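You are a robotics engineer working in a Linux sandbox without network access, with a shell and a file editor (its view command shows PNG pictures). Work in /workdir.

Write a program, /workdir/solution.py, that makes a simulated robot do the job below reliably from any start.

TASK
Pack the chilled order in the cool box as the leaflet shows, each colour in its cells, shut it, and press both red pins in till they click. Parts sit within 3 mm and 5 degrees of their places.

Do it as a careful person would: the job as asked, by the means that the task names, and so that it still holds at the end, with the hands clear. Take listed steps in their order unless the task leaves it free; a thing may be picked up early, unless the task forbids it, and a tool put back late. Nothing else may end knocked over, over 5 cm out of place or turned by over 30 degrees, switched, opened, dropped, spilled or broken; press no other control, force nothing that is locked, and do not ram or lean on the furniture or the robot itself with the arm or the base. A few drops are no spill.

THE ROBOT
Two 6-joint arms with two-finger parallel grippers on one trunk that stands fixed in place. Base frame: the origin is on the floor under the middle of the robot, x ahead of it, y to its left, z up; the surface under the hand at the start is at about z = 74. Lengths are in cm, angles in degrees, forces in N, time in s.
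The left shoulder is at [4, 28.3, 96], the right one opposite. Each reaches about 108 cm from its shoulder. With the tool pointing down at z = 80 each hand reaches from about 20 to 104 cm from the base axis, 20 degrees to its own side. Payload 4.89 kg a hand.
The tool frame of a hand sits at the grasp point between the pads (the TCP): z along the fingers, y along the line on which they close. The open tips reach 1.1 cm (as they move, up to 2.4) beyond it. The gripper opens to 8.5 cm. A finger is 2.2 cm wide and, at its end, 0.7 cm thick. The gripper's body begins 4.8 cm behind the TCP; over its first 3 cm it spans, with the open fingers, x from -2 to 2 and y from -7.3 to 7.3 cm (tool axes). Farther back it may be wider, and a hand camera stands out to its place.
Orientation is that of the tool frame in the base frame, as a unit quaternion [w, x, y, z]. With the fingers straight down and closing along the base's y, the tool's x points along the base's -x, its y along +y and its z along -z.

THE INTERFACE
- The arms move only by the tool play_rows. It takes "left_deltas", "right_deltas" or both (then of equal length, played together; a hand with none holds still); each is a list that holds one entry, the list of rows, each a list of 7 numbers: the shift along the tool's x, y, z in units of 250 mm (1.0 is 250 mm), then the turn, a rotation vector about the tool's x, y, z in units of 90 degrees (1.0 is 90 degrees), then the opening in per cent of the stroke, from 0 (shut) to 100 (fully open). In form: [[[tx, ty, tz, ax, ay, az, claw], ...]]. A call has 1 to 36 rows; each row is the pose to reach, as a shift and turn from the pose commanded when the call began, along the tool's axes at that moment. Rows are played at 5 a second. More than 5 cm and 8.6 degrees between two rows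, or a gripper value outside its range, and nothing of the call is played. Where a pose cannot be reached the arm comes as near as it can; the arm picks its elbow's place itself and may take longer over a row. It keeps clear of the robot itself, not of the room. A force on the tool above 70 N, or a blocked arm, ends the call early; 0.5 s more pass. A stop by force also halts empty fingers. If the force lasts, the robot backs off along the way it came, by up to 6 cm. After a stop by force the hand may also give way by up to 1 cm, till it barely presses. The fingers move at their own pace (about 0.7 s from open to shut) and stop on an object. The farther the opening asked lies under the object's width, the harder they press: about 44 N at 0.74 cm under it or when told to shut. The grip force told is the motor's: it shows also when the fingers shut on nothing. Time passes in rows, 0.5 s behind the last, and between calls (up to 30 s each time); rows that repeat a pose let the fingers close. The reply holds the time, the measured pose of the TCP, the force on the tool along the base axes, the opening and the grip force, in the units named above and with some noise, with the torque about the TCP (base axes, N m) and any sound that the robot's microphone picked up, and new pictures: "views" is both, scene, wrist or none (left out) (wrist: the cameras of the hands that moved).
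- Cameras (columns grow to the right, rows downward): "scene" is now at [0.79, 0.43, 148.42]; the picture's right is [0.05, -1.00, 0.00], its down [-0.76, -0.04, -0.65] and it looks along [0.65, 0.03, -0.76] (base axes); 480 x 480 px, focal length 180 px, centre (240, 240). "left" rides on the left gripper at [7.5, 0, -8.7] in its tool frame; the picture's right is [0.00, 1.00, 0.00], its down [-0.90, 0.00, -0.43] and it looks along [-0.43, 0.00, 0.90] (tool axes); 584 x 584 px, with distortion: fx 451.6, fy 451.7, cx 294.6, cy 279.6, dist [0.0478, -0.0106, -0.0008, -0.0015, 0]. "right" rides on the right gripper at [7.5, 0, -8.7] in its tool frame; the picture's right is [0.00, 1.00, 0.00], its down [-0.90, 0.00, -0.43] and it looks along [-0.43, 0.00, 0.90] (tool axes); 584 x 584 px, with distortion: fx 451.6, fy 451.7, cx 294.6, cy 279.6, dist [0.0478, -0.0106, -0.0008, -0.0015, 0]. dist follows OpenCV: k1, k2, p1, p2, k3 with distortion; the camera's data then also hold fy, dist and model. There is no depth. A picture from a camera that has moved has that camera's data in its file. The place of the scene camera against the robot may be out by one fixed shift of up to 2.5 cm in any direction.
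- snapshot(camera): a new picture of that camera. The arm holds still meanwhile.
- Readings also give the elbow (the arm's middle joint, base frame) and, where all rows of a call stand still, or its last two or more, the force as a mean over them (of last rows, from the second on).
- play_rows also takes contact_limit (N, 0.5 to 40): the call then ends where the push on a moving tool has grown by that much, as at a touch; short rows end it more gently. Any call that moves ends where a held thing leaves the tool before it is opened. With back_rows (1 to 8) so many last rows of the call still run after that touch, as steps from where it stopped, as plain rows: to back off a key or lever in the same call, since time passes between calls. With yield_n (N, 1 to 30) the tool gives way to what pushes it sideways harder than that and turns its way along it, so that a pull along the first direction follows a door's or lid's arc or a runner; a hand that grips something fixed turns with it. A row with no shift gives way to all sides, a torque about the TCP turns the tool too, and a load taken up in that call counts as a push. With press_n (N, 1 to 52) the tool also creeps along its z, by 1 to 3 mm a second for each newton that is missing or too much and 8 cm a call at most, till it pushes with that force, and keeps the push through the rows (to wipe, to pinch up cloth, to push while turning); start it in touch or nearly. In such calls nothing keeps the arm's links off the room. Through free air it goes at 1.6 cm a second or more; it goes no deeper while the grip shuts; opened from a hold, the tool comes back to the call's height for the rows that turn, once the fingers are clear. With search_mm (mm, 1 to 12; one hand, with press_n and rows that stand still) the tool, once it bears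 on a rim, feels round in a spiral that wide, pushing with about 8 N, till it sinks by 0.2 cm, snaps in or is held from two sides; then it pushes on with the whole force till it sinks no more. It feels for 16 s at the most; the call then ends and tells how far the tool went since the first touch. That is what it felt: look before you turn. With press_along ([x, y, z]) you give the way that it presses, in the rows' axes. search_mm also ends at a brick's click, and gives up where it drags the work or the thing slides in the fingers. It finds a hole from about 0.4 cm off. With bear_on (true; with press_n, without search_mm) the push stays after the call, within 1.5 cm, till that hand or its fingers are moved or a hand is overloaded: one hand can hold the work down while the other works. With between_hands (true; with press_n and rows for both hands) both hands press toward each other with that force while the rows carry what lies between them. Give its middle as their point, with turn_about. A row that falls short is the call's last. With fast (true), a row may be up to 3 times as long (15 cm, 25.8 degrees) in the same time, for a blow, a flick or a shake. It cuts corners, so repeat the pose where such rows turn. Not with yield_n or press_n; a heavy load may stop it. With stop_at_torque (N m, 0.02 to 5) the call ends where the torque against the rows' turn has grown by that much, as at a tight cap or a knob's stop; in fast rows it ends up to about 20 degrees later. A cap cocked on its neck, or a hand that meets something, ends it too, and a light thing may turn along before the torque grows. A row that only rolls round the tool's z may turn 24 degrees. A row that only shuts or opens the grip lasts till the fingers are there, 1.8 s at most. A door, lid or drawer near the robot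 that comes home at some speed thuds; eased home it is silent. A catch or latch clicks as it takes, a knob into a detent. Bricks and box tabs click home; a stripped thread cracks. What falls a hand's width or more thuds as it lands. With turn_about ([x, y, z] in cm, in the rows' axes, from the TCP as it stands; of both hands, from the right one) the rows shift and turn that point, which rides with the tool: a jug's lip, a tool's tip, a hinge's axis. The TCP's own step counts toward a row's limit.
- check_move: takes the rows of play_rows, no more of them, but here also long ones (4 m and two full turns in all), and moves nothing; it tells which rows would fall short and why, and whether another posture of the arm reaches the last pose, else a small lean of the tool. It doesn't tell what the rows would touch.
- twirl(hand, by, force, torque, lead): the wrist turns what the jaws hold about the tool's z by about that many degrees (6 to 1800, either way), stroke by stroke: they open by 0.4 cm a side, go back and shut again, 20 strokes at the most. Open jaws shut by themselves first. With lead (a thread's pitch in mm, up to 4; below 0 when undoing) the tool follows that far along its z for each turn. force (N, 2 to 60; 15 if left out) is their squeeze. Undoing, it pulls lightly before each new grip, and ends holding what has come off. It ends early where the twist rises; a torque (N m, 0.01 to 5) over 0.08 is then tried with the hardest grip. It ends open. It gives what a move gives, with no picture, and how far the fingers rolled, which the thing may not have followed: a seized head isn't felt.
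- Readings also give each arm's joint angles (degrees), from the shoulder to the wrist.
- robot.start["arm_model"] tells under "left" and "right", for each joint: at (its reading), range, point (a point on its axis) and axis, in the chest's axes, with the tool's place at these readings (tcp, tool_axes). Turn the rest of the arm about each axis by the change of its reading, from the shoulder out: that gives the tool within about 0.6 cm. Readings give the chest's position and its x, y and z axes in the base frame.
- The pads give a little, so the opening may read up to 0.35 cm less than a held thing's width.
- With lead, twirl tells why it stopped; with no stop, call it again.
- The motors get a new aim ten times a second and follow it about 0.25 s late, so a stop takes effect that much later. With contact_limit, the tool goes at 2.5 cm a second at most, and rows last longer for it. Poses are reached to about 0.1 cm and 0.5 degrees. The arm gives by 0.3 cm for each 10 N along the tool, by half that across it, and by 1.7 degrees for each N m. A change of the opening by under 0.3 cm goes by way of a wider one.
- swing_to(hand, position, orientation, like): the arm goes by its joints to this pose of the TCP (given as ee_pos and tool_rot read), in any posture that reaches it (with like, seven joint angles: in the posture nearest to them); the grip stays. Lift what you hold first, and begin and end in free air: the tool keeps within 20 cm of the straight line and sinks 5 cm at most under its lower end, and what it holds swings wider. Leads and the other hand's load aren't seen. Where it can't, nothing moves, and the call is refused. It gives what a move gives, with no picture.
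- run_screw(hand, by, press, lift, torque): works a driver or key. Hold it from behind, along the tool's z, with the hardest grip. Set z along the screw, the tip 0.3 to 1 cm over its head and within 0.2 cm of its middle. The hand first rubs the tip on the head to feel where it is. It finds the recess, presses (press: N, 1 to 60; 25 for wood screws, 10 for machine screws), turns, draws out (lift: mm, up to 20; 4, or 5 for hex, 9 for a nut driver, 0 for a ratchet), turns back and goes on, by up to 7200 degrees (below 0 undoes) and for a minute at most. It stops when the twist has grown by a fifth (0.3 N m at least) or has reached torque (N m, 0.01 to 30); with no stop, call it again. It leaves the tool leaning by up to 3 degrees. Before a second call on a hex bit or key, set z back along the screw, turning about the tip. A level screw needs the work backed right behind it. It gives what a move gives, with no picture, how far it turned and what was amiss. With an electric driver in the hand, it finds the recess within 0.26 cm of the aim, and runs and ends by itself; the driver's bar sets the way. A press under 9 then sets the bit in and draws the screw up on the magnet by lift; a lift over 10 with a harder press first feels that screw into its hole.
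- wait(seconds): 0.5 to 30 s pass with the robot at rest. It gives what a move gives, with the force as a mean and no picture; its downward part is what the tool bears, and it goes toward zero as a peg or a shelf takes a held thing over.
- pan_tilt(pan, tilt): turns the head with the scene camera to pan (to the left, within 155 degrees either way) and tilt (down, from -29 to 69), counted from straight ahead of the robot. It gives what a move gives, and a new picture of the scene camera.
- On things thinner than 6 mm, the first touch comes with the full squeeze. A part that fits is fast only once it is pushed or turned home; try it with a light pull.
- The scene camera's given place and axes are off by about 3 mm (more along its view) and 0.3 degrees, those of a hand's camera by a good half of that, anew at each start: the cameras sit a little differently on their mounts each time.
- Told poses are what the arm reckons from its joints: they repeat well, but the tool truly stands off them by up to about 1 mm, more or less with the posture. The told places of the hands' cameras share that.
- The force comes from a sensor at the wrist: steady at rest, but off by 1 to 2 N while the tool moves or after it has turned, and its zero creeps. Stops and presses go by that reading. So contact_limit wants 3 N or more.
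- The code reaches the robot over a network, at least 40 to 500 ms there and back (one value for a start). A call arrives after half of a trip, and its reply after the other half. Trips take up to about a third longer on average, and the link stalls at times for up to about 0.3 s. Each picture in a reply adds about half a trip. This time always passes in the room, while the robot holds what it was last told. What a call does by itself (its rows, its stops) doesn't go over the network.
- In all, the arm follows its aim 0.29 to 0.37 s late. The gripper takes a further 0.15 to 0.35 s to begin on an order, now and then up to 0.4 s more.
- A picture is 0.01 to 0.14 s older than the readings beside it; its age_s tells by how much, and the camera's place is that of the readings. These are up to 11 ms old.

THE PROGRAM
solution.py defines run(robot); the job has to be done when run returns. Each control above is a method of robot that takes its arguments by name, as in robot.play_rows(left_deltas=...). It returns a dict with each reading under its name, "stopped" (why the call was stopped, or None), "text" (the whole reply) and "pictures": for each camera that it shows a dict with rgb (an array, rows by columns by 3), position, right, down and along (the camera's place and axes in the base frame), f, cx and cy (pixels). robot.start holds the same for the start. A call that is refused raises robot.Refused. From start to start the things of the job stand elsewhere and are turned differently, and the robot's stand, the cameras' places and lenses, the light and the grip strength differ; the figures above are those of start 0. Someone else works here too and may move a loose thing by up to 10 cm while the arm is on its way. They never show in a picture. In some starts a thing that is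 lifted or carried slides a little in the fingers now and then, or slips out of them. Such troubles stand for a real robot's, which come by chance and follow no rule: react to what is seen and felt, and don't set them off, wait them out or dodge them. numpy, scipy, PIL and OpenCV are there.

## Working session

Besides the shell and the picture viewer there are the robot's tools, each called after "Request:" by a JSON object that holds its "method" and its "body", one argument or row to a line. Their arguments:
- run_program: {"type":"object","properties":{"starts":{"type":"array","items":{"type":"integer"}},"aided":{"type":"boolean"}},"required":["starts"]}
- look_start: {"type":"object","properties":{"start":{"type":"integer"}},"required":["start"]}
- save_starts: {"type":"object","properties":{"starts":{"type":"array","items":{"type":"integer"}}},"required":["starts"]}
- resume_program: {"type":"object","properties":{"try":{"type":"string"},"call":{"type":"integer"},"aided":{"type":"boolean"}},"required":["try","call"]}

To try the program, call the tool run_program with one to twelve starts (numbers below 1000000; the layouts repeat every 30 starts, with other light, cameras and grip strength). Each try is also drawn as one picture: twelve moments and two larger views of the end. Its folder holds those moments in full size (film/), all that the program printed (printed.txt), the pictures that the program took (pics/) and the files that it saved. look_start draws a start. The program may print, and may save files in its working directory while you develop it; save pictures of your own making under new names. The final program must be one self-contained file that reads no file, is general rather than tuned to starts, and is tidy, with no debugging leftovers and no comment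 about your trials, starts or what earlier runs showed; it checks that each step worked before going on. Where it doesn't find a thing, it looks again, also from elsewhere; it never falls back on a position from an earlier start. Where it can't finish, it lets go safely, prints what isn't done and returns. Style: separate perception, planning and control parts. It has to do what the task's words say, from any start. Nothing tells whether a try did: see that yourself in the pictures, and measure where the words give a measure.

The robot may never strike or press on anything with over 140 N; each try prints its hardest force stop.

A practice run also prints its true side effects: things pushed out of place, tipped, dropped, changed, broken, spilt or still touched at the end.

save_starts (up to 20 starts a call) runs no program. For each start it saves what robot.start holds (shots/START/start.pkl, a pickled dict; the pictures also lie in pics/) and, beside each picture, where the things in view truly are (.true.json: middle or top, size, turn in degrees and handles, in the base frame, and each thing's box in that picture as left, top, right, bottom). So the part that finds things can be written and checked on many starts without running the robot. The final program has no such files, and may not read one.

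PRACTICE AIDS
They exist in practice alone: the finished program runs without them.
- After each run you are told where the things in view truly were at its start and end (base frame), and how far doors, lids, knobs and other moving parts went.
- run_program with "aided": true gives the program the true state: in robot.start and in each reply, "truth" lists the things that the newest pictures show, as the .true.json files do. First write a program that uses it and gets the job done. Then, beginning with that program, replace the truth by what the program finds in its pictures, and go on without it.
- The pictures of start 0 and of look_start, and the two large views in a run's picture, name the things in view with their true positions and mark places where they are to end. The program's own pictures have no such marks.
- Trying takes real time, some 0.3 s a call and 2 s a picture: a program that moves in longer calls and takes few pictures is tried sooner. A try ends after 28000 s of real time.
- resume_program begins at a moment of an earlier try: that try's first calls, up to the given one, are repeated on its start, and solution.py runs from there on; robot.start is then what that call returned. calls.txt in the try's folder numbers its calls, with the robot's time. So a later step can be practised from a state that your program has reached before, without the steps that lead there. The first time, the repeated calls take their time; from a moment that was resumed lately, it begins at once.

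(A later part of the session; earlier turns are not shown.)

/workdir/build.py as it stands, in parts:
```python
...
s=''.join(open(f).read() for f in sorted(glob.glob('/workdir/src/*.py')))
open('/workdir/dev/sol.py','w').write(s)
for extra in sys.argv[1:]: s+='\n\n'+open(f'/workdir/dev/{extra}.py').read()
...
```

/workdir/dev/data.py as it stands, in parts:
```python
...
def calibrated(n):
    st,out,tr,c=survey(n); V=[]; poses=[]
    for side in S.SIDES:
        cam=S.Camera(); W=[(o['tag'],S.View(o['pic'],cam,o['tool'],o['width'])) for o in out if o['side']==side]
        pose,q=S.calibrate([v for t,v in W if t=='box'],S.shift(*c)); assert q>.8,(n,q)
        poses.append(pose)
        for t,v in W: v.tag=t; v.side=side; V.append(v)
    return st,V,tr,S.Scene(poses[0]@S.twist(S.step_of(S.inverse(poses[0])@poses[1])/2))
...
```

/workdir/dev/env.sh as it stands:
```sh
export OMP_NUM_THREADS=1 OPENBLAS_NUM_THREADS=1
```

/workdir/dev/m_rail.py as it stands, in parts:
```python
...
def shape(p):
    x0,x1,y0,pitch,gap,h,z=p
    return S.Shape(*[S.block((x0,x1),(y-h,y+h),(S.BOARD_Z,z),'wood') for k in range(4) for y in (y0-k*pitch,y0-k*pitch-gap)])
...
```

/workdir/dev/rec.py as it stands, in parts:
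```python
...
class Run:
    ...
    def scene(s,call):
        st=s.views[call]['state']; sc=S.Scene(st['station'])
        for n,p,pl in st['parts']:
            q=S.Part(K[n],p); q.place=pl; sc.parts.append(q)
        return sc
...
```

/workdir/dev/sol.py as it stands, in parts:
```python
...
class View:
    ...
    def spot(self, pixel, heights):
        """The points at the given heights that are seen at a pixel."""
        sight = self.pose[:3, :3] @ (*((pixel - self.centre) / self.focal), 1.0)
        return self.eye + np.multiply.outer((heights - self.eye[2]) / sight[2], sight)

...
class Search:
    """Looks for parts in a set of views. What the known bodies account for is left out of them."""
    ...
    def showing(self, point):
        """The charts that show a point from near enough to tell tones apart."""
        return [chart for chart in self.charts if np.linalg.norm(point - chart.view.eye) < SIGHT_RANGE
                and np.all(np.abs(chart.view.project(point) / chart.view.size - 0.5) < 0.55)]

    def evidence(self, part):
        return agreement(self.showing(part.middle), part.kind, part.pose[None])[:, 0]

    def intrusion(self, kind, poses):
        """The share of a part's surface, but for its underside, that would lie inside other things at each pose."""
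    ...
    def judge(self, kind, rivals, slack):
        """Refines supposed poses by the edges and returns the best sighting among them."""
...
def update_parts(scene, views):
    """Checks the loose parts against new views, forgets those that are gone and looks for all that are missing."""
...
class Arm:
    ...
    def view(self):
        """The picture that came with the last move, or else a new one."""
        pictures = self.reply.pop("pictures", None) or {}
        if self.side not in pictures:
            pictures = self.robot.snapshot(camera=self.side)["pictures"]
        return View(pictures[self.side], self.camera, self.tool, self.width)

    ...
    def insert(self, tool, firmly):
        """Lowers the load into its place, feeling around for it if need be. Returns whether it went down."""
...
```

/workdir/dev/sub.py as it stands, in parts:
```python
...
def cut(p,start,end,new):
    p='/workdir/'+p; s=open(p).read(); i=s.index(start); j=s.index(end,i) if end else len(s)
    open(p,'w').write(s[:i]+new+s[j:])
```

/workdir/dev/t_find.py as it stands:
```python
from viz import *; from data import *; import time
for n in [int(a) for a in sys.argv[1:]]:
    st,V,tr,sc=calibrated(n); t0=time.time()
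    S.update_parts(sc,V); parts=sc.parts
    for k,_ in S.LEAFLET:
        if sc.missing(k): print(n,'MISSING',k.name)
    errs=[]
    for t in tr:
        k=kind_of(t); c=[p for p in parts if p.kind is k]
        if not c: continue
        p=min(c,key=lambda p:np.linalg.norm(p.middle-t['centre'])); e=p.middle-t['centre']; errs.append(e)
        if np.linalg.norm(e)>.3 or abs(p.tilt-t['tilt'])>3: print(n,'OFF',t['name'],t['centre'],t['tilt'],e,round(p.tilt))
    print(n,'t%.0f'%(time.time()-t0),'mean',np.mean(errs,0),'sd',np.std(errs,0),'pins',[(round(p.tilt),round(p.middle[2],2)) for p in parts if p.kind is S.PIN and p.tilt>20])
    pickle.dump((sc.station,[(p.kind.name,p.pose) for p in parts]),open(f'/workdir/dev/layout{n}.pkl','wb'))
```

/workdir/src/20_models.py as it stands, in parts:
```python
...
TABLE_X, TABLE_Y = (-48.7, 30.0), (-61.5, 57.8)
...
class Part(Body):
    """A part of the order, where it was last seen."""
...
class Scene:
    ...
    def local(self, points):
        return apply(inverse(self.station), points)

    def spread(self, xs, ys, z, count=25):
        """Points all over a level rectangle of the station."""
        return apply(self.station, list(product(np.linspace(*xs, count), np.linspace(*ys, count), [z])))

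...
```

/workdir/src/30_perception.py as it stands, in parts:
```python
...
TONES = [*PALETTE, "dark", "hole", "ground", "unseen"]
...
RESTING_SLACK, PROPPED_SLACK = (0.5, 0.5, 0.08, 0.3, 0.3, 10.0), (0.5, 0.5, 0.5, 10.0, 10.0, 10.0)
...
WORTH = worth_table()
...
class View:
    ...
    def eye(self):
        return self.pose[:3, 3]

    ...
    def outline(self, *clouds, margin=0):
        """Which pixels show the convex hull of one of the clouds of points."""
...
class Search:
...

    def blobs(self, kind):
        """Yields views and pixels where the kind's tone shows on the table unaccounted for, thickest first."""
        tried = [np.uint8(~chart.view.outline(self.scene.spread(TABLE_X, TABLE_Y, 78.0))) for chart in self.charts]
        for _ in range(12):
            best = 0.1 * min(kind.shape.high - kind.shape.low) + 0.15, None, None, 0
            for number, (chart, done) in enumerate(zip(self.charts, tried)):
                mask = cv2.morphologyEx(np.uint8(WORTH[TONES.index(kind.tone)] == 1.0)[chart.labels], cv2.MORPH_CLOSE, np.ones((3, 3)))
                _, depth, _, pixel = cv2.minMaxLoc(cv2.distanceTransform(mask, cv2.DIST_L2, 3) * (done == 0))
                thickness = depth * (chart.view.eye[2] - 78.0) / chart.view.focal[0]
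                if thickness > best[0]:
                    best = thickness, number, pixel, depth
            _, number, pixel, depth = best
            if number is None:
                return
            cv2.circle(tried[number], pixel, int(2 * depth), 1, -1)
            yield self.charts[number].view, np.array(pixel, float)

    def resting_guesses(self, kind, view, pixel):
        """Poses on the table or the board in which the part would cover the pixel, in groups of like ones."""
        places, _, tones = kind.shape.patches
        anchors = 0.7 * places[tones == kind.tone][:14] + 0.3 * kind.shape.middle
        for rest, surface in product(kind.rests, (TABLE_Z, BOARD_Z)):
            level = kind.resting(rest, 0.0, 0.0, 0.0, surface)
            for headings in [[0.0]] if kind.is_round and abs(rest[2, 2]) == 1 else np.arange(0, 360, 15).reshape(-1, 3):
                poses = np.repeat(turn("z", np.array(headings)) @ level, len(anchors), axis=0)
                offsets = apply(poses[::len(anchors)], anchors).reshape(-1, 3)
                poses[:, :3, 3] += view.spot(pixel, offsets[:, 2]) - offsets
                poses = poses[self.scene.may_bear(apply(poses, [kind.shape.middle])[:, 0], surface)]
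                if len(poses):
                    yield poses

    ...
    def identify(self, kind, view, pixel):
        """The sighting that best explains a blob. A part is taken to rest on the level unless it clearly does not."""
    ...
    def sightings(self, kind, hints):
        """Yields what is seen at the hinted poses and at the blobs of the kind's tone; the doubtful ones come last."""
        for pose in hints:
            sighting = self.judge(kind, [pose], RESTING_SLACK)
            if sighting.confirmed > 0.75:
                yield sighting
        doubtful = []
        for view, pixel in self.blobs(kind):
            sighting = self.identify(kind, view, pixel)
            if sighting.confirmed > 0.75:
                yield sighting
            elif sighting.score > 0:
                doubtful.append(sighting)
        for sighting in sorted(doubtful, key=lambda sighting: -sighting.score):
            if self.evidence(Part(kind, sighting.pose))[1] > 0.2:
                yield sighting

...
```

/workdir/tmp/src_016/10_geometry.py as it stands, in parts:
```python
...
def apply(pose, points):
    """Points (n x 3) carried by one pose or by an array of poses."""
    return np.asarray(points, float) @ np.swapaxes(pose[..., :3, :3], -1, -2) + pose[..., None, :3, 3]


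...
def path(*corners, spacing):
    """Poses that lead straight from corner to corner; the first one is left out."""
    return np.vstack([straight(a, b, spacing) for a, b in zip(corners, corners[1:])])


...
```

```bash
cd /workdir; kill -- -$(cat /tmp/bash_jobs.1000/7b4a52047ba7/pid) 2>/dev/null; pkill -f t_find.py; cat > dev/t_trace.py <<'E'
from viz import *; from data import *; import time
n=int(sys.argv[1])
st,V,tr,sc=calibrated(n)
oi=S.Search.identify
def ident(self,kind,view,pixel):
    t0=time.time(); s=oi(self,kind,view,pixel)
    p=view.spot(pixel,78.0)
    print(f'{kind.name:18s} blob at {np.round(sc.local([p])[0],1)} views {len(self.showing(p))} t{time.time()-t0:.1f} q{s.confirmed:.2f} sc{s.score:.2f}', '' if s.pose is None else (np.round(sc.local([S.Part(kind,s.pose).middle])[0],1), round(S.Part(kind,s.pose).tilt)),flush=True)
    return s
S.Search.identify=ident
oj=S.Search.sightings
def sig(self,kind,hints):
    for pose in hints:
        s=self.judge(kind,[pose],S.RESTING_SLACK)
        ev=self.evidence(S.Part(kind,pose))
        print(kind.name,'hint',np.round(sc.local([pose[:3,3]])[0],1),f'q{s.confirmed:.2f}',np.round(ev,2),'intr',self.intrusion(kind,pose[None]),flush=True)
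    return oj(self,kind,hints)
S.Search.sightings=sig
S.update_parts(sc,V)
E
. dev/env.sh; cd dev; (timeout 500 python3 t_trace.py 9 > /tmp/a9.txt 2>&1 &  timeout 500 python3 t_trace.py 15 > /tmp/a15.txt 2>&1; wait); cat /tmp/a9.txt; echo; cat /tmp/a15.txt
```

```text
lid                blob at [-12.3  31.7  78. ] views 7 t0.6 q0.91 sc4.40 (array([-11.9,  31.7,  78.7]), 0)
brown strip hint [-14.    8.5  75.2] q0.80 [3.91 4.03 0.07] intr [0.]
brown strip hint [-19.    8.5  75.2] q0.72 [2.84 3.11 0.2 ] intr [0.]
brown strip        blob at [ 17.6 -45.8  78. ] views 5 t1.7 q0.00 sc0.00 
brown strip        blob at [ 21.1 -35.7  78. ] views 7 t2.2 q0.00 sc0.00 
brown strip        blob at [ 12.7 -34.4  78. ] views 7 t3.1 q0.00 sc0.00 
brown strip        blob at [ 12.6 -27.8  78. ] views 7 t2.9 q0.00 sc0.00 
brown strip        blob at [  7.3 -45.8  78. ] views 7 t2.5 q0.00 sc0.00 
brown strip        blob at [ 24.8 -29.7  78. ] views 6 t2.1 q0.00 sc0.00 
brown strip        blob at [ -7.3 -45.2  78. ] views 10 t3.0 q0.00 sc0.00 
brown strip        blob at [ 21.1 -27.8  78. ] views 6 t2.3 q0.00 sc0.00 
brown strip        blob at [-10.2 -44.9  78. ] views 9 t2.6 q0.00 sc0.00 
brown strip        blob at [ 17.4 -27.2  78. ] views 6 t2.3 q0.00 sc0.00 
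brown strip        blob at [  4.  -45.6  78. ] views 8 t2.6 q0.00 sc0.00 
brown strip        blob at [-12.6 -44.7  78. ] views 9 t2.6 q0.00 sc0.00 
yellow strip hint [-14.   -8.   75.2] q0.78 [5.8  5.98 0.12] intr [0.]
yellow strip hint [-19.   -8.   75.2] q0.77 [4.61 4.7  0.04] intr [0.]
ice block          blob at [ -2.  -47.6  78. ] views 7 t0.5 q0.86 sc4.44 (array([ -0.8, -50.6,  75. ]), 90)
ice block          blob at [-30.8 -29.5  78. ] views 4 t2.1 q0.64 sc1.57 (array([-31.7, -31.7,  75. ]), 90)
ice block          blob at [-29.5 -31.5  78. ] views 4 t2.4 q0.65 sc1.62 (array([-31.7, -31.7,  75. ]), 90)
ice block          blob at [-30.8 -31.2  78. ] views 4 t2.7 q0.72 sc1.99 (array([-31.7, -31.7,  75. ]), 91)
ice block          blob at [-27.7  -7.8  78. ] views 6 t3.5 q0.72 sc3.36 (array([-28.6,  -6.7,  74.9]), 90)
ice block          blob at [-27.7  -6.7  78. ] views 6 t3.4 q0.71 sc3.30 (array([-28.6,  -6.7,  74.9]), 90)
ice block          blob at [-29.   -4.1  78. ] views 7 t3.6 q0.71 sc3.33 (array([-28.6,  -6.7,  74.9]), 90)
ice block          blob at [-28.1 -14.2  78. ] views 6 t0.3 q0.88 sc3.33 (array([-28.1, -14.1,  78.4]), 0)
ice block          blob at [-24.7  -5.8  78. ] views 9 t4.0 q0.73 sc3.30 (array([-28.6,  -6.7,  74.9]), 90)
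ice block          blob at [-30.3 -26.4  78. ] views 4 t2.1 q0.65 sc1.62 (array([-31.7, -31.7,  75. ]), 90)
ice block          blob at [-24.3  -7.5  78. ] views 8 t3.8 q0.74 sc3.32 (array([-28.6,  -6.7,  74.9]), 90)
ice block          blob at [-25.8  -8.7  78. ] views 7 t3.5 q0.73 sc3.31 (array([-28.6,  -6.7,  74.9]), 90)
carrot juice       blob at [  7.2 -41.4  78. ] views 8 t4.2 q0.76 sc2.16 (array([  6.8, -41.5,  79.5]), 0)
carrot juice       blob at [ -1.6 -27.5  78. ] views 11 t4.8 q0.71 sc2.87 (array([ -1.9, -28. ,  79.6]), 0)
carrot juice       blob at [ 14.2 -38.2  78. ] views 7 t3.4 q0.75 sc2.57 (array([ 13.8, -38.4,  78.4]), 0)
carrot juice       blob at [  7.6 -34.1  78. ] views 8 t4.5 q0.76 sc2.81 (array([  6.4, -34. ,  79.6]), 0)
carrot juice       blob at [ 14.6 -38.5  78. ] views 7 t3.7 q0.77 sc2.66 (array([ 13.8, -38.4,  78.4]), 0)
carrot juice       blob at [ -1. -27.  78.] views 11 t4.8 q0.71 sc2.79 (array([ -1.9, -28. ,  79.6]), 0)
carrot juice       blob at [ -1.  -27.1  78. ] views 11 t5.3 q0.72 sc2.85 (array([ -1.9, -28. ,  79.6]), 0)
carrot juice       blob at [ -1.6 -27.1  78. ] views 11 t5.5 q0.71 sc2.77 (array([ -1.9, -28. ,  79.6]), 0)
carrot juice       blob at [ -0.7 -28.   78. ] views 11 t5.7 q0.71 sc2.82 (array([ -1.9, -28. ,  79.6]), 0)
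carrot juice       blob at [  0.8 -28.7  78. ] views 11 t5.6 q0.71 sc2.86 (array([ -1.9, -28. ,  79.6]), 0)
carrot juice       blob at [ -2.  -30.6  78. ] views 11 t5.3 q0.72 sc2.91 (array([ -1.9, -28. ,  79.6]), 0)
carrot juice       blob at [ -2.6 -25.2  78. ] views 12 t5.8 q0.72 sc2.80 (array([ -1.9, -28. ,  79.6]), 0)
kale juice         blob at [  2.5 -19.2  78. ] views 13 t6.9 q0.65 sc2.57 (array([  2.1, -20.5,  79.6]), 1)
kale juice         blob at [-11.5 -40.1  78. ] views 9 t4.4 q0.70 sc2.00 (array([-12. , -39.3,  79.6]), 0)
kale juice         blob at [-11.3 -38.9  78. ] views 9 t5.5 q0.69 sc1.95 (array([-12. , -39.3,  79.6]), 0)
kale juice         blob at [-12.5 -39.8  78. ] views 9 t5.3 q0.69 sc1.97 (array([-12. , -39.3,  79.6]), 0)
kale juice         blob at [-12.1 -38.8  78. ] views 9 t5.4 q0.70 sc2.01 (array([-12. , -39.3,  79.6]), 0)
kale juice         blob at [  3. -21.  78.] views 13 t8.2 q0.65 sc2.56 (array([  2.1, -20.5,  79.6]), 1)
kale juice         blob at [-14.3 -38.6  78. ] views 9 t5.4 q0.69 sc1.94 (array([-12. , -39.3,  79.6]), 0)
kale juice         blob at [  3.4 -20.   78. ] views 12 t6.4 q0.64 sc2.55 (array([  2.1, -20.5,  79.6]), 0)
kale juice         blob at [-10.4 -39.1  78. ] views 9 t4.2 q0.69 sc1.97 (array([-12. , -39.3,  79.6]), 0)
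kale juice         blob at [  1.9 -20.7  78. ] views 13 t6.8 q0.65 sc2.57 (array([  2.1, -20.5,  79.6]), 1)
kale juice         blob at [  2.3 -22.5  78. ] views 13 t6.7 q0.65 sc2.56 (array([  2.1, -20.5,  79.6]), 1)
kale juice         blob at [  3.1 -22.6  78. ] views 14 t8.5 q0.65 sc2.59 (array([  2.1, -20.5,  79.6]), 1)
beet juice         blob at [-12.7 -20.   78. ] views 12 t8.0 q0.72 sc3.08 (array([-13. , -20.6,  79.5]), 0)
beet juice         blob at [-14.  -19.4  78. ] views 12 t6.2 q0.72 sc3.23 (array([-13. , -20.6,  79.5]), 0)
beet juice         blob at [-12.6 -19.4  78. ] views 12 t8.2 q0.72 sc3.14 (array([-13. , -20.6,  79.5]), 0)
beet juice         blob at [-11.2 -20.9  78. ] views 11 t6.2 q0.72 sc3.10 (array([-13. , -20.6,  79.5]), 0)
beet juice         blob at [ 14.  -29.7  78. ] views 7 t4.8 q0.75 sc2.64 (array([ 18.8, -30. ,  75.8]), 90)
beet juice         blob at [-11.9 -19.6  78. ] views 12 t8.2 q0.72 sc3.10 (array([-13. , -20.6,  79.5]), 0)
beet juice         blob at [-14.4 -22.4  78. ] views 10 t6.2 q0.72 sc3.11 (array([-13. , -20.6,  79.5]), 0)
beet juice         blob at [-12.2 -23.1  78. ] views 11 t6.5 q0.72 sc3.10 (array([-13. , -20.6,  79.5]), 0)
beet juice         blob at [-17.3 -26.6  78. ] views 8 t6.0 q0.71 sc3.06 (array([-13. , -20.6,  79.5]), 0)
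beet juice         blob at [-16.5 -15.9  78. ] views 11 t8.5 q0.72 sc3.09 (array([-13. , -20.6,  79.5]), 0)
beet juice         blob at [-10.  -27.6  78. ] views 10 t6.8 q0.71 sc3.06 (array([-13. , -20.6,  79.5]), 0)
beet juice         blob at [ -6.9 -22.1  78. ] views 11 t8.4 q0.72 sc3.11 (array([-13. , -20.6,  79.5]), 0)
temperature logger blob at [-22.  -32.8  78. ] views 6 t4.5 q0.63 sc1.40 (array([-21.6, -32.7,  79.5]), 0)
temperature logger blob at [-21.2 -32.2  78. ] views 7 t3.9 q0.62 sc1.34 (array([-21.6, -32.7,  79.5]), 0)
temperature logger blob at [-22.7 -33.   78. ] views 6 t4.3 q0.64 sc1.43 (array([-21.6, -32.7,  79.5]), 0)
temperature logger blob at [-21.8 -33.4  78. ] views 6 t3.7 q0.64 sc1.42 (array([-21.6, -32.7,  79.5]), 0)
temperature logger blob at [-13.4 -61.3  78. ] views 3 t1.2 q0.00 sc0.00 
temperature logger blob at [-22.6 -31.5  78. ] views 6 t3.6 q0.66 sc1.55 (array([-21.6, -32.7,  79.5]), 0)
temperature logger blob at [-48.8  14.3  78. ] views 1 t0.1 q0.00 sc0.00 
temperature logger blob at [-19. -61.  78.] views 3 t1.1 q0.00 sc0.00 
temperature logger blob at [ -9.  -61.2  78. ] views 3 t1.1 q0.00 sc0.00 
temperature logger blob at [  6.9 -13.6  78. ] views 13 t4.5 q0.00 sc0.00 
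temperature logger blob at [-10.9   8.2  78. ] views 14 t4.4 q0.00 sc0.00 
temperature logger blob at [ -6.3 -61.2  78. ] views 3 t1.1 q0.00 sc0.00 
pin hint [ -7.5 -17.5  75.6] q0.00 [-5.89  0.    5.82] intr [0.32]
pin hint [  7.5 -17.5  75.6] q0.00 [-7.47  0.    7.44] intr [0.32]
pin                blob at [ -0.3 -43.4  78. ] views 10 t4.6 q0.76 sc2.75 (array([ -0.4, -43.1,  77.2]), 0)
pin                blob at [-28.1 -35.7  78. ] views 5 t2.5 q0.67 sc1.13 (array([-28. , -36.2,  76. ]), 0)
pin                blob at [-28.2 -36.1  78. ] views 5 t2.4 q0.69 sc1.21 (array([-27.9, -36.2,  76. ]), 2)
pin                blob at [-27.7 -36.4  78. ] views 5 t2.4 q0.66 sc1.09 (array([-28. , -36.2,  76. ]), 0)
pin                blob at [18.4  0.  78. ] views 9 t2.6 q0.00 sc0.00 
pin                blob at [18.6 -2.3 78. ] views 10 t2.6 q0.00 sc0.00 
pin                blob at [-26.5 -36.   78. ] views 5 t2.4 q0.63 sc1.02 (array([-28. , -36.2,  76. ]), 0)
pin                blob at [18.3 -1.2 78. ] views 9 t2.5 q0.00 sc0.00 

lid                blob at [-12.3  31.8  78. ] views 7 t0.6 q0.93 sc4.77 (array([-11.9,  32. ,  78.7]), 0)
brown strip hint [-14.    8.5  75.2] q0.81 [3.83 3.99 0.09] intr [0.]
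brown strip hint [-19.    8.5  75.2] q0.75 [2.63 2.94 0.27] intr [0.]
yellow strip hint [-14.   -8.   75.2] q0.85 [6.28 6.39 0.06] intr [0.]
yellow strip hint [-19.   -8.   75.2] q0.81 [4.8  5.   0.16] intr [0.]
ice block          blob at [ -2.1 -45.7  78. ] views 9 t0.6 q0.92 sc3.92 (array([ -1.9, -45.8,  78.5]), 0)
ice block          blob at [-15.1 -45.7  78. ] views 6 t0.4 q0.94 sc2.49 (array([-15.8, -45.7,  78.5]), 0)
ice block          blob at [-10.6 -38.1  78. ] views 9 t0.6 q0.89 sc3.13 (array([-10.2, -36.9,  79.7]), 0)
ice block          blob at [-26.2   0.1  78. ] views 7 t0.5 q0.91 sc3.25 (array([-26.7,   2.1,  78.5]), 0)
carrot juice       blob at [  7.3 -47.6  78. ] views 7 t0.3 q0.87 sc2.47 (array([  7.1, -47.8,  78.4]), 0)
carrot juice       blob at [  1.6 -22.8  78. ] views 13 t6.5 q0.74 sc2.95 (array([  0.4, -24.6,  79.5]), 0)
carrot juice       blob at [  1.6 -23.6  78. ] views 13 t6.6 q0.73 sc2.90 (array([  0.4, -24.6,  79.5]), 0)
carrot juice       blob at [-25.4 -36.7  78. ] views 6 t4.0 q0.70 sc0.84 (array([-25.8, -37. ,  78.3]), 0)
carrot juice       blob at [  1.7 -24.3  78. ] views 13 t6.5 q0.74 sc2.96 (array([  0.4, -24.6,  79.5]), 0)
carrot juice       blob at [-26.3 -36.6  78. ] views 5 t2.7 q0.70 sc0.89 (array([-25.8, -37. ,  78.3]), 0)
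carrot juice       blob at [  0.  -23.4  78. ] views 13 t6.1 q0.74 sc2.86 (array([  0.4, -24.6,  79.5]), 0)
carrot juice       blob at [  0.6 -27.3  78. ] views 11 t5.5 q0.74 sc2.94 (array([  0.4, -24.6,  79.5]), 0)
carrot juice       blob at [-25.6 -36.8  78. ] views 6 t3.5 q0.70 sc0.88 (array([-25.8, -37. ,  78.3]), 0)
carrot juice       blob at [  3.  -25.2  78. ] views 13 t6.0 q0.74 sc2.91 (array([  0.4, -24.6,  79.5]), 0)
carrot juice       blob at [-34.5 -29.2  78. ] views 4 t1.7 q0.84 sc2.33 (array([-30.7, -30. ,  75.7]), 90)
carrot juice       blob at [  0.8 -24.4  78. ] views 13 t5.8 q0.74 sc2.96 (array([  0.4, -24.6,  79.5]), 0)
kale juice         blob at [ 15.6 -37.2  78. ] views 7 t3.4 q0.82 sc2.91 (array([ 15.1, -37.2,  78.4]), 0)
kale juice         blob at [-31.1  -9.   78. ] views 6 t0.3 q0.87 sc3.47 (array([-29.9, -10.2,  75.8]), 90)
beet juice         blob at [  2.1 -34.7  78. ] views 11 t4.9 q0.83 sc3.57 (array([  1.5, -34.4,  79.6]), 0)
beet juice         blob at [  5.  -41.5  78. ] views 8 t3.0 q0.84 sc2.79 (array([  4.8, -41.8,  79.6]), 0)
temperature logger blob at [-12.8 -61.4  78. ] views 3 t1.1 q0.00 sc0.00 
temperature logger blob at [-48.8  14.7  78. ] views 1 t0.1 q0.00 sc0.00 
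temperature logger blob at [-11.4 -29.8  78. ] views 9 t4.7 q0.84 sc1.04 (array([-11.3, -29.7,  79.5]), 0)
pin hint [ -7.5 -17.5  75.6] q0.00 [-6.94  0.    6.88] intr [0.32]
pin hint [  7.5 -17.5  75.6] q0.00 [-8.17  0.    8.14] intr [0.32]
pin                blob at [-20.3 -41.8  78. ] views 8 t0.3 q0.95 sc2.73 (array([-20.3, -41.6,  77.2]), 0)
pin                blob at [-12.7 -22.3  78. ] views 11 t4.3 q0.81 sc2.73 (array([-12.8, -22.4,  77.2]), 0)
```

```bash
cd /workdir; cat dev/sub.py; cat > /tmp/e.py <<'E'
import sys; sys.path.insert(0,'/workdir/dev')
from sub import *
P='/workdir/src/30_perception.py'
cut(P,'    def blobs(self, kind):','    def resting_guesses(','''    def blobs(self, kind, sighted):
        """Yields views and pixels where the kind's tone shows on the table unaccounted for, thickest first.

        What the list of sightings covers by then is left out."""
        tried = [np.uint8(~chart.view.outline(self.scene.spread(TABLE_X, TABLE_Y, 78.0))) for chart in self.charts]
        alike = np.uint8(WORTH[TONES.index(kind.tone)] == 1.0)
        for _ in range(12):
            best = 0.1 * min(kind.shape.high - kind.shape.low) + 0.15, None, None, 0
            for number, (chart, done) in enumerate(zip(self.charts, tried)):
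                covered = chart.view.outline(*[apply(seen.pose, kind.shape.corners) for seen in sighted], margin=2)
                mask = cv2.morphologyEx(alike[chart.labels] * ~covered, cv2.MORPH_CLOSE, np.ones((3, 3)))
                _, depth, _, pixel = cv2.minMaxLoc(cv2.distanceTransform(mask, cv2.DIST_L2, 3) * (done == 0))
                thickness = depth * (chart.view.eye[2] - 78.0) / chart.view.focal[0]
                if thickness > best[0]:
                    best = thickness, number, pixel, depth
            _, number, pixel, depth = best
            if number is None:
                return
            cv2.circle(tried[number], pixel, int(2 * depth), 1, -1)
            yield self.charts[number].view, np.array(pixel, float)

''')
cut(P,'''        for pose in hints:
            sighting = self.judge''','        for sighting in sorted(doubtful','''        doubtful = []
        for sighting in chain((self.judge(kind, [pose], RESTING_SLACK) for pose in hints),
                              (self.identify(kind, view, pixel) for view, pixel in self.blobs(kind, doubtful))):
            if sighting.confirmed > 0.75:
                yield sighting
            elif sighting.score > 0:
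                doubtful.append(sighting)
''')
E
python3 /tmp/e.py; grep -n "^from\|^import" src/*.py; sed -i 's/from itertools import \(.*\)/from itertools import chain, \1/' src/10_geometry.py; grep -n itertools src/*.py; python3 build.py; . dev/env.sh; cd dev; (timeout 500 python3 t_trace.py 9 > /tmp/a9.txt 2>&1 &  timeout 500 python3 t_trace.py 5 > /tmp/a15.txt 2>&1; wait); cat /tmp/a9.txt; echo; cat /tmp/a15.txt
```

```text
def sub(p,*pairs):
    p='/workdir/'+p; s=open(p).read()
    for a,b in pairs:
        assert s.count(a)>=1,(p,a); s=s.replace(a,b)
    open(p,'w').write(s)
def cut(p,start,end,new):
    p='/workdir/'+p; s=open(p).read(); i=s.index(start); j=s.index(end,i) if end else len(s)
    open(p,'w').write(s[:i]+new+s[j:])
src/10_geometry.py:8:from contextlib import suppress
src/10_geometry.py:9:from dataclasses import dataclass
src/10_geometry.py:10:from functools import cached_property, lru_cache
src/10_geometry.py:11:from itertools import cycle, islice, product, takewhile
src/10_geometry.py:13:import cv2
src/10_geometry.py:14:import numpy as np
src/10_geometry.py:15:from scipy.sparse.csgraph import dijkstra
src/10_geometry.py:16:from scipy.spatial import ConvexHull
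src/10_geometry.py:17:from scipy.spatial.transform import Rotation
src/10_geometry.py:11:from itertools import chain, cycle, islice, product, takewhile
lid                blob at [-12.3  31.7  78. ] views 7 t0.6 q0.91 sc4.40 (array([-11.9,  31.7,  78.7]), 0)
brown strip hint [-14.    8.5  75.2] q0.80 [3.91 4.03 0.07] intr [0.]
brown strip hint [-19.    8.5  75.2] q0.72 [2.84 3.11 0.2 ] intr [0.]
brown strip        blob at [ 17.6 -45.8  78. ] views 5 t1.8 q0.00 sc0.00 
brown strip        blob at [ 21.1 -35.7  78. ] views 7 t2.4 q0.00 sc0.00 
brown strip        blob at [ 12.7 -34.4  78. ] views 7 t2.9 q0.00 sc0.00 
brown strip        blob at [ 12.6 -27.8  78. ] views 7 t2.7 q0.00 sc0.00 
brown strip        blob at [  7.3 -45.8  78. ] views 7 t2.2 q0.00 sc0.00 
brown strip        blob at [ 24.8 -29.7  78. ] views 6 t2.1 q0.00 sc0.00 
brown strip        blob at [ -7.3 -45.2  78. ] views 10 t2.9 q0.00 sc0.00 
brown strip        blob at [ 21.1 -27.8  78. ] views 6 t2.3 q0.00 sc0.00 
brown strip        blob at [-10.2 -44.9  78. ] views 9 t2.6 q0.00 sc0.00 
brown strip        blob at [ 17.4 -27.2  78. ] views 6 t2.2 q0.00 sc0.00 
brown strip        blob at [  4.  -45.6  78. ] views 8 t2.6 q0.00 sc0.00 
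brown strip        blob at [-12.6 -44.7  78. ] views 9 t2.5 q0.00 sc0.00 
yellow strip hint [-14.   -8.   75.2] q0.78 [5.8  5.98 0.12] intr [0.]
yellow strip hint [-19.   -8.   75.2] q0.77 [4.61 4.7  0.04] intr [0.]
ice block          blob at [ -2.  -47.6  78. ] views 7 t0.5 q0.86 sc4.44 (array([ -0.8, -50.6,  75. ]), 90)
ice block          blob at [-30.8 -29.5  78. ] views 4 t2.3 q0.64 sc1.57 (array([-31.7, -31.7,  75. ]), 90)
ice block          blob at [-29.5 -31.5  78. ] views 4 t2.7 q0.65 sc1.62 (array([-31.7, -31.7,  75. ]), 90)
ice block          blob at [-30.8 -31.2  78. ] views 4 t2.8 q0.72 sc1.99 (array([-31.7, -31.7,  75. ]), 91)
ice block          blob at [-27.7  -7.8  78. ] views 6 t3.8 q0.72 sc3.36 (array([-28.6,  -6.7,  74.9]), 90)
ice block          blob at [-27.7  -6.7  78. ] views 6 t3.9 q0.71 sc3.30 (array([-28.6,  -6.7,  74.9]), 90)
ice block          blob at [-29.   -4.1  78. ] views 7 t4.2 q0.71 sc3.33 (array([-28.6,  -6.7,  74.9]), 90)
ice block          blob at [-28.1 -14.2  78. ] views 6 t0.4 q0.88 sc3.33 (array([-28.1, -14.1,  78.4]), 0)
ice block          blob at [-24.7  -5.8  78. ] views 9 t4.9 q0.73 sc3.30 (array([-28.6,  -6.7,  74.9]), 90)
ice block          blob at [-30.3 -26.4  78. ] views 4 t2.7 q0.65 sc1.62 (array([-31.7, -31.7,  75. ]), 90)
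ice block          blob at [-24.3  -7.5  78. ] views 8 t4.4 q0.74 sc3.32 (array([-28.6,  -6.7,  74.9]), 90)
ice block          blob at [-25.8  -8.7  78. ] views 7 t4.0 q0.73 sc3.31 (array([-28.6,  -6.7,  74.9]), 90)
carrot juice       blob at [  7.2 -41.4  78. ] views 8 t5.0 q0.76 sc2.16 (array([  6.8, -41.5,  79.5]), 0)
carrot juice       blob at [ -1.6 -27.5  78. ] views 11 t5.6 q0.71 sc2.87 (array([ -1.9, -28. ,  79.6]), 0)
carrot juice       blob at [ 14.2 -38.2  78. ] views 7 t3.7 q0.75 sc2.57 (array([ 13.8, -38.4,  78.4]), 0)
carrot juice       blob at [  7.6 -34.1  78. ] views 8 t5.2 q0.76 sc2.81 (array([  6.4, -34. ,  79.6]), 0)
carrot juice       blob at [ 14.6 -38.5  78. ] views 7 t4.4 q0.77 sc2.66 (array([ 13.8, -38.4,  78.4]), 0)
carrot juice       blob at [ -1. -27.  78.] views 11 t5.7 q0.71 sc2.79 (array([ -1.9, -28. ,  79.6]), 0)
carrot juice       blob at [ -1.  -27.1  78. ] views 11 t5.5 q0.72 sc2.85 (array([ -1.9, -28. ,  79.6]), 0)
carrot juice       blob at [ -1.6 -27.1  78. ] views 11 t5.5 q0.71 sc2.77 (array([ -1.9, -28. ,  79.6]), 0)
carrot juice       blob at [ -0.7 -28.   78. ] views 11 t5.8 q0.71 sc2.82 (array([ -1.9, -28. ,  79.6]), 0)
carrot juice       blob at [  0.8 -28.7  78. ] views 11 t5.8 q0.71 sc2.86 (array([ -1.9, -28. ,  79.6]), 0)
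carrot juice       blob at [ -2.  -30.6  78. ] views 11 t5.9 q0.72 sc2.91 (array([ -1.9, -28. ,  79.6]), 0)
carrot juice       blob at [ -2.6 -25.2  78. ] views 12 t5.7 q0.72 sc2.80 (array([ -1.9, -28. ,  79.6]), 0)
kale juice         blob at [  2.5 -19.2  78. ] views 13 t6.7 q0.65 sc2.57 (array([  2.1, -20.5,  79.6]), 1)
kale juice         blob at [-11.5 -40.1  78. ] views 9 t4.3 q0.70 sc2.00 (array([-12. , -39.3,  79.6]), 0)
kale juice         blob at [-11.3 -38.9  78. ] views 9 t5.4 q0.69 sc1.95 (array([-12. , -39.3,  79.6]), 0)
kale juice         blob at [-12.5 -39.8  78. ] views 9 t5.7 q0.69 sc1.97 (array([-12. , -39.3,  79.6]), 0)
kale juice         blob at [-12.1 -38.8  78. ] views 9 t5.6 q0.70 sc2.01 (array([-12. , -39.3,  79.6]), 0)
kale juice         blob at [  3. -21.  78.] views 13 t8.6 q0.65 sc2.56 (array([  2.1, -20.5,  79.6]), 1)
kale juice         blob at [-14.3 -38.6  78. ] views 9 t4.9 q0.69 sc1.94 (array([-12. , -39.3,  79.6]), 0)
kale juice         blob at [  3.4 -20.   78. ] views 12 t6.3 q0.64 sc2.55 (array([  2.1, -20.5,  79.6]), 0)
kale juice         blob at [-10.4 -39.1  78. ] views 9 t4.3 q0.69 sc1.97 (array([-12. , -39.3,  79.6]), 0)
kale juice         blob at [  1.9 -20.7  78. ] views 13 t6.5 q0.65 sc2.57 (array([  2.1, -20.5,  79.6]), 1)
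kale juice         blob at [  2.3 -22.5  78. ] views 13 t6.6 q0.65 sc2.56 (array([  2.1, -20.5,  79.6]), 1)
kale juice         blob at [  3.1 -22.6  78. ] views 14 t8.5 q0.65 sc2.59 (array([  2.1, -20.5,  79.6]), 1)
beet juice         blob at [-12.7 -20.   78. ] views 12 t7.8 q0.72 sc3.08 (array([-13. , -20.6,  79.5]), 0)
beet juice         blob at [-14.  -19.4  78. ] views 12 t6.1 q0.72 sc3.23 (array([-13. , -20.6,  79.5]), 0)
beet juice         blob at [-12.6 -19.4  78. ] views 12 t8.1 q0.72 sc3.14 (array([-13. , -20.6,  79.5]), 0)
beet juice         blob at [-11.2 -20.9  78. ] views 11 t5.9 q0.72 sc3.10 (array([-13. , -20.6,  79.5]), 0)
beet juice         blob at [ 14.  -29.7  78. ] views 7 t4.4 q0.75 sc2.64 (array([ 18.8, -30. ,  75.8]), 90)
beet juice         blob at [-11.9 -19.6  78. ] views 12 t7.4 q0.72 sc3.10 (array([-13. , -20.6,  79.5]), 0)
beet juice         blob at [-14.4 -22.4  78. ] views 10 t5.4 q0.72 sc3.11 (array([-13. , -20.6,  79.5]), 0)
beet juice         blob at [-12.2 -23.1  78. ] views 11 t5.5 q0.72 sc3.10 (array([-13. , -20.6,  79.5]), 0)
beet juice         blob at [-17.3 -26.6  78. ] views 8 t4.9 q0.71 sc3.06 (array([-13. , -20.6,  79.5]), 0)
beet juice         blob at [-16.5 -15.9  78. ] views 11 t6.9 q0.72 sc3.09 (array([-13. , -20.6,  79.5]), 0)
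beet juice         blob at [-10.  -27.6  78. ] views 10 t5.3 q0.71 sc3.06 (array([-13. , -20.6,  79.5]), 0)
beet juice         blob at [ -6.9 -22.1  78. ] views 11 t7.3 q0.72 sc3.11 (array([-13. , -20.6,  79.5]), 0)
temperature logger blob at [-22.  -32.8  78. ] views 6 t3.5 q0.63 sc1.40 (array([-21.6, -32.7,  79.5]), 0)
temperature logger blob at [-21.2 -32.2  78. ] views 7 t3.1 q0.62 sc1.34 (array([-21.6, -32.7,  79.5]), 0)
temperature logger blob at [-22.7 -33.   78. ] views 6 t3.5 q0.64 sc1.43 (array([-21.6, -32.7,  79.5]), 0)
temperature logger blob at [-21.8 -33.4  78. ] views 6 t2.9 q0.64 sc1.42 (array([-21.6, -32.7,  79.5]), 0)
temperature logger blob at [-13.4 -61.3  78. ] views 3 t1.0 q0.00 sc0.00 
temperature logger blob at [-22.6 -31.5  78. ] views 6 t2.8 q0.66 sc1.55 (array([-21.6, -32.7,  79.5]), 0)
temperature logger blob at [-48.8  14.3  78. ] views 1 t0.1 q0.00 sc0.00 
temperature logger blob at [-19. -61.  78.] views 3 t1.0 q0.00 sc0.00 
temperature logger blob at [ -9.  -61.2  78. ] views 3 t0.8 q0.00 sc0.00 
temperature logger blob at [  6.9 -13.6  78. ] views 13 t3.9 q0.00 sc0.00 
temperature logger blob at [-10.9   8.2  78. ] views 14 t3.8 q0.00 sc0.00 
temperature logger blob at [ -6.3 -61.2  78. ] views 3 t0.9 q0.00 sc0.00 
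pin hint [ -7.5 -17.5  75.6] q0.00 [-5.89  0.    5.82] intr [0.32]
pin hint [  7.5 -17.5  75.6] q0.00 [-7.47  0.    7.44] intr [0.32]
pin                blob at [ -0.3 -43.4  78. ] views 10 t4.3 q0.76 sc2.75 (array([ -0.4, -43.1,  77.2]), 0)
pin                blob at [-28.1 -35.7  78. ] views 5 t2.3 q0.67 sc1.13 (array([-28. , -36.2,  76. ]), 0)
pin                blob at [-28.2 -36.1  78. ] views 5 t2.4 q0.69 sc1.21 (array([-27.9, -36.2,  76. ]), 2)
pin                blob at [-27.7 -36.4  78. ] views 5 t2.4 q0.66 sc1.09 (array([-28. , -36.2,  76. ]), 0)
pin                blob at [18.4  0.  78. ] views 9 t2.6 q0.00 sc0.00 
pin                blob at [18.6 -2.3 78. ] views 10 t2.8 q0.00 sc0.00 
pin                blob at [-26.5 -36.   78. ] views 5 t2.4 q0.63 sc1.02 (array([-28. , -36.2,  76. ]), 0)
pin                blob at [18.3 -1.2 78. ] views 9 t2.5 q0.00 sc0.00 

lid                blob at [-4.7 37.7 78. ] views 6 t3.7 q0.82 sc3.21 (array([-5.1, 37.1, 78.7]), 0)
brown strip hint [-14.    8.5  75.2] q0.69 [3.68 4.   0.23] intr [0.]
brown strip hint [-19.    8.5  75.2] q0.60 [2.32 2.66 0.25] intr [0.]
brown strip        blob at [ 14.5 -26.7  78. ] views 7 t3.1 q0.00 sc0.00 
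brown strip        blob at [ 13.9 -27.7  78. ] views 7 t3.0 q0.00 sc0.00 
brown strip        blob at [ 16.2 -27.   78. ] views 7 t2.6 q0.00 sc0.00 
brown strip        blob at [ 11.7 -24.3  78. ] views 9 t3.5 q0.00 sc0.00 
brown strip        blob at [ 13.4 -26.6  78. ] views 7 t3.8 q0.00 sc0.00 
brown strip        blob at [-14.    3.1  78. ] views 12 t7.6 q0.69 sc1.81 (array([-14. ,   8.5,  77.6]), 0)
brown strip        blob at [ 13.9 -26.3  78. ] views 7 t3.0 q0.00 sc0.00 
brown strip        blob at [-19.    2.8  78. ] views 11 t6.3 q0.60 sc0.93 (array([-19. ,   8.3,  77.6]), 0)
brown strip        blob at [ 13.3 -25.5  78. ] views 7 t3.1 q0.00 sc0.00 
brown strip        blob at [-14.1   2.8  78. ] views 13 t8.7 q0.69 sc1.69 (array([-14. ,   8.5,  77.6]), 0)
brown strip        blob at [ 11.1 -24.8  78. ] views 8 t3.9 q0.00 sc0.00 
brown strip        blob at [-14.5   3.1  78. ] views 12 t8.5 q0.69 sc1.81 (array([-14. ,   8.5,  77.6]), 0)
yellow strip hint [-14.   -8.   75.2] q0.69 [5.97 6.15 0.11] intr [0.]
yellow strip hint [-19.   -8.   75.2] q0.65 [4.53 4.81 0.21] intr [0.]
yellow strip       blob at [-14.1 -12.8  78. ] views 12 t8.1 q0.68 sc2.76 (array([-13.9,  -8. ,  77.8]), 0)
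yellow strip       blob at [-19.2  -3.6  78. ] views 12 t7.0 q0.66 sc1.99 (array([-18.9,  -8.1,  77.7]), 0)
yellow strip       blob at [-14.3  -7.5  78. ] views 14 t10.8 q0.69 sc2.87 (array([-13.9,  -8. ,  77.8]), 0)
yellow strip       blob at [-19.2  -8.   78. ] views 12 t6.9 q0.65 sc1.95 (array([-18.9,  -8.1,  77.7]), 0)
yellow strip       blob at [-14.4 -11.5  78. ] views 12 t8.3 q0.69 sc2.81 (array([-13.9,  -8. ,  77.8]), 0)
yellow strip       blob at [-14.1  -8.4  78. ] views 14 t11.0 q0.68 sc2.77 (array([-13.9,  -8. ,  77.7]), 0)
yellow strip       blob at [-14.5  -7.3  78. ] views 14 t9.3 q0.69 sc2.79 (array([-13.9,  -8. ,  77.8]), 0)
yellow strip       blob at [-19.3  -3.6  78. ] views 12 t8.6 q0.65 sc1.97 (array([-18.9,  -8.1,  77.7]), 0)
yellow strip       blob at [-19.2  -8.2  78. ] views 12 t6.7 q0.65 sc1.98 (array([-18.9,  -8.1,  77.7]), 0)
yellow strip       blob at [-19.1  -4.2  78. ] views 12 t8.0 q0.65 sc1.97 (array([-18.9,  -8.1,  77.7]), 0)
yellow strip       blob at [-14.3  -3.9  78. ] views 15 t9.0 q0.68 sc2.75 (array([-13.9,  -8. ,  77.8]), 0)
yellow strip       blob at [-19.3 -11.9  78. ] views 11 t6.4 q0.65 sc1.98 (array([-18.9,  -8.1,  77.7]), 0)
ice block          blob at [-29.  -10.6  78. ] views 6 t3.2 q0.68 sc1.93 (array([-31. , -10.7,  76.8]), 90)
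ice block          blob at [-30.5 -14.1  78. ] views 6 t2.5 q0.00 sc0.00 
ice block          blob at [-28.8 -11.6  78. ] views 6 t3.6 q0.67 sc1.88 (array([-31. , -10.7,  76.8]), 90)
ice block          blob at [  2.7 -25.8  78. ] views 13 t5.6 q0.74 sc3.12 (array([  4. , -25.5,  79.7]), 0)
ice block          blob at [  2.2 -26.3  78. ] views 12 t5.5 q0.74 sc3.19 (array([  4. , -25.5,  79.7]), 0)
ice block          blob at [  3.2 -24.9  78. ] views 13 t5.7 q0.73 sc3.13 (array([  4. , -25.5,  79.7]), 0)
ice block          blob at [  3.  -25.9  78. ] views 13 t5.7 q0.74 sc3.19 (array([  4. , -25.5,  79.7]), 0)
ice block          blob at [ -4.  -23.9  78. ] views 13 t5.8 q0.76 sc2.98 (array([ -4.1, -24.3,  79.7]), 0)
ice block          blob at [-33.4 -10.9  78. ] views 6 t3.1 q0.68 sc1.91 (array([-31. , -10.7,  76.8]), 90)
ice block          blob at [  2.8 -24.5  78. ] views 13 t5.8 q0.75 sc3.06 (array([  4. , -25.5,  79.7]), 0)
ice block          blob at [-29.3 -10.5  78. ] views 6 t3.6 q0.68 sc1.91 (array([-31. , -10.7,  76.8]), 90)
ice block          blob at [-34.3 -16.8  78. ] views 6 t2.8 q0.65 sc1.40 (array([-31.7, -16.3,  76.8]), 90)
carrot juice       blob at [-20.8 -44.8  78. ] views 5 t3.2 q0.75 sc1.29 (array([-20.5, -43.7,  79.5]), 0)
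carrot juice       blob at [ 11.2 -31.3  78. ] views 8 t4.2 q0.80 sc3.43 (array([ 10. , -31.4,  79.6]), 0)
carrot juice       blob at [-13.  -32.3  78. ] views 9 t4.5 q0.71 sc1.64 (array([-13.3, -32. ,  79.6]), 0)
carrot juice       blob at [-13.  -30.2  78. ] views 9 t4.5 q0.72 sc1.66 (array([-13.3, -32. ,  79.6]), 0)
carrot juice       blob at [ 17.8 -29.8  78. ] views 7 t3.6 q0.76 sc1.91 (array([ 17.4, -30.2,  78.4]), 0)
carrot juice       blob at [-14.5 -32.3  78. ] views 9 t6.5 q0.72 sc1.66 (array([-13.3, -32. ,  79.6]), 0)
carrot juice       blob at [-11.8 -31.5  78. ] views 9 t4.2 q0.71 sc1.66 (array([-13.3, -32. ,  79.6]), 0)
carrot juice       blob at [-13.2 -31.2  78. ] views 9 t4.4 q0.71 sc1.62 (array([-13.3, -32. ,  79.6]), 0)
carrot juice       blob at [-14.7 -31.8  78. ] views 9 t5.2 q0.72 sc1.66 (array([-13.3, -32. ,  79.6]), 0)
kale juice         blob at [ -2.2 -48.3  78. ] views 7 t2.4 q0.81 sc2.41 (array([ -2. , -48.1,  78.3]), 0)
kale juice         blob at [-28.5  -5.6  78. ] views 7 t3.6 q0.69 sc1.46 (array([-28.7,  -5.1,  78.4]), 0)
kale juice         blob at [-28.3  -4.9  78. ] views 7 t3.7 q0.69 sc1.49 (array([-28.7,  -5.1,  78.4]), 0)
kale juice         blob at [-28.9  -5.9  78. ] views 7 t3.6 q0.69 sc1.54 (array([-28.7,  -5.1,  78.4]), 0)
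kale juice         blob at [-29.   -4.1  78. ] views 7 t3.6 q0.68 sc1.49 (array([-28.7,  -5.1,  78.4]), 0)
kale juice         blob at [-30.4  -4.9  78. ] views 7 t3.3 q0.69 sc1.45 (array([-28.7,  -5.1,  78.4]), 0)
kale juice         blob at [-30.3  -5.4  78. ] views 7 t4.2 q0.69 sc1.51 (array([-28.7,  -5.1,  78.4]), 0)
kale juice         blob at [-34.7  -4.7  78. ] views 6 t4.2 q0.69 sc1.54 (array([-28.7,  -5.1,  78.4]), 0)
kale juice         blob at [-29.7  -0.3  78. ] views 7 t4.4 q0.69 sc1.44 (array([-28.7,  -5.1,  78.4]), 0)
kale juice         blob at [-34.2  -7.1  78. ] views 6 t4.3 q0.69 sc1.54 (array([-28.7,  -5.1,  78.4]), 0)
beet juice         blob at [  9.7 -43.5  78. ] views 8 t4.5 q0.78 sc2.27 (array([  9.1, -43.7,  79.6]), 0)
beet juice         blob at [ -2.8 -35.3  78. ] views 11 t4.9 q0.75 sc2.57 (array([ -3.8, -35.5,  79.5]), 0)
beet juice         blob at [ -3.8 -35.8  78. ] views 11 t6.1 q0.75 sc2.57 (array([ -3.8, -35.5,  79.5]), 0)
temperature logger blob at [-26.3 -25.2  78. ] views 4 t2.5 q0.82 sc1.58 (array([-26.4, -25.3,  78.3]), 0)
pin hint [ -7.5 -17.5  75.6] q0.00 [-6.93  0.    6.84] intr [0.32]
pin hint [  7.5 -17.5  75.6] q0.00 [-8.37  0.    8.33] intr [0.32]
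pin                blob at [ -4.4 -30.8  78. ] views 11 t0.3 q0.86 sc3.24 (array([ -4.5, -30.7,  77.2]), 0)
pin                blob at [-12.2 -48.8  78. ] views 4 t1.4 q0.83 sc2.34 (array([-12.1, -49. ,  76. ]), 0)Traceback (most recent call last):
  File "/tmp/e.py", line 4, in <module>
    cut(P,'    def blobs(self, kind):','    def resting_guesses(','''    def blobs(self, kind, sighted):
    ~~~^^^^^^^^^^^^^^^^^^^^^^^^^^^^^^^^^^^^^^^^^^^^^^^^^^^^^^^^^^^^^^^^^^^^^^^^^^^^^^^^^^^^^^^^^^^^^^^^^
            """Yields views and pixels where the kind's tone shows on the table unaccounted for, thickest first.
            ^^^^^^^^^^^^^^^^^^^^^^^^^^^^^^^^^^^^^^^^^^^^^^^^^^^^^^^^^^^^^^^^^^^^^^^^^^^^^^^^^^^^^^^^^^^^^^^^^^^^
    ...<18 lines>...
    
    
    ''')
    ^^^^
  File "/workdir/dev/sub.py", line 7, in cut
    p='/workdir/'+p; s=open(p).read(); i=s.index(start); j=s.index(end,i) if end else len(s)
                       ~~~~^^^
FileNotFoundError: [Errno 2] No such file or directory: '/workdir//workdir/src/30_perception.py'
```

```bash
cd /workdir; sed -i "s#P='/workdir/src/30_perception.py'#P='src/30_perception.py'#" /tmp/e.py; python3 /tmp/e.py && python3 build.py && . dev/env.sh && cd dev && (timeout 550 python3 -u t_find.py 9 17 1 0 > /tmp/f0.txt 2>&1 &  timeout 550 python3 -u t_find.py 5 3 15 2 > /tmp/f1.txt 2>&1; wait); cat /tmp/f0.txt /tmp/f1.txt
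```

```text
9 t118 mean [ 0.04  0.02 -0.03] sd [0.04 0.06 0.04] pins []
17 t47 mean [-0.05  0.16 -0.09] sd [0.03 0.03 0.06] pins []
1 t23 mean [ 0.03  0.04 -0.02] sd [0.04 0.03 0.04] pins []
0 t130 mean [-0.02 -0.04 -0.01] sd [0.08 0.07 0.05] pins [(63, np.float64(75.74))]
5 t146 mean [-0.03  0.02 -0.04] sd [0.05 0.05 0.05] pins []
3 t89 mean [-0.08 -0.08 -0.05] sd [0.05 0.04 0.03] pins []
15 t44 mean [-0.    0.02  0.02] sd [0.03 0.06 0.03] pins []
2 t76 mean [-0.03  0.05 -0.02] sd [0.03 0.03 0.05] pins []
```

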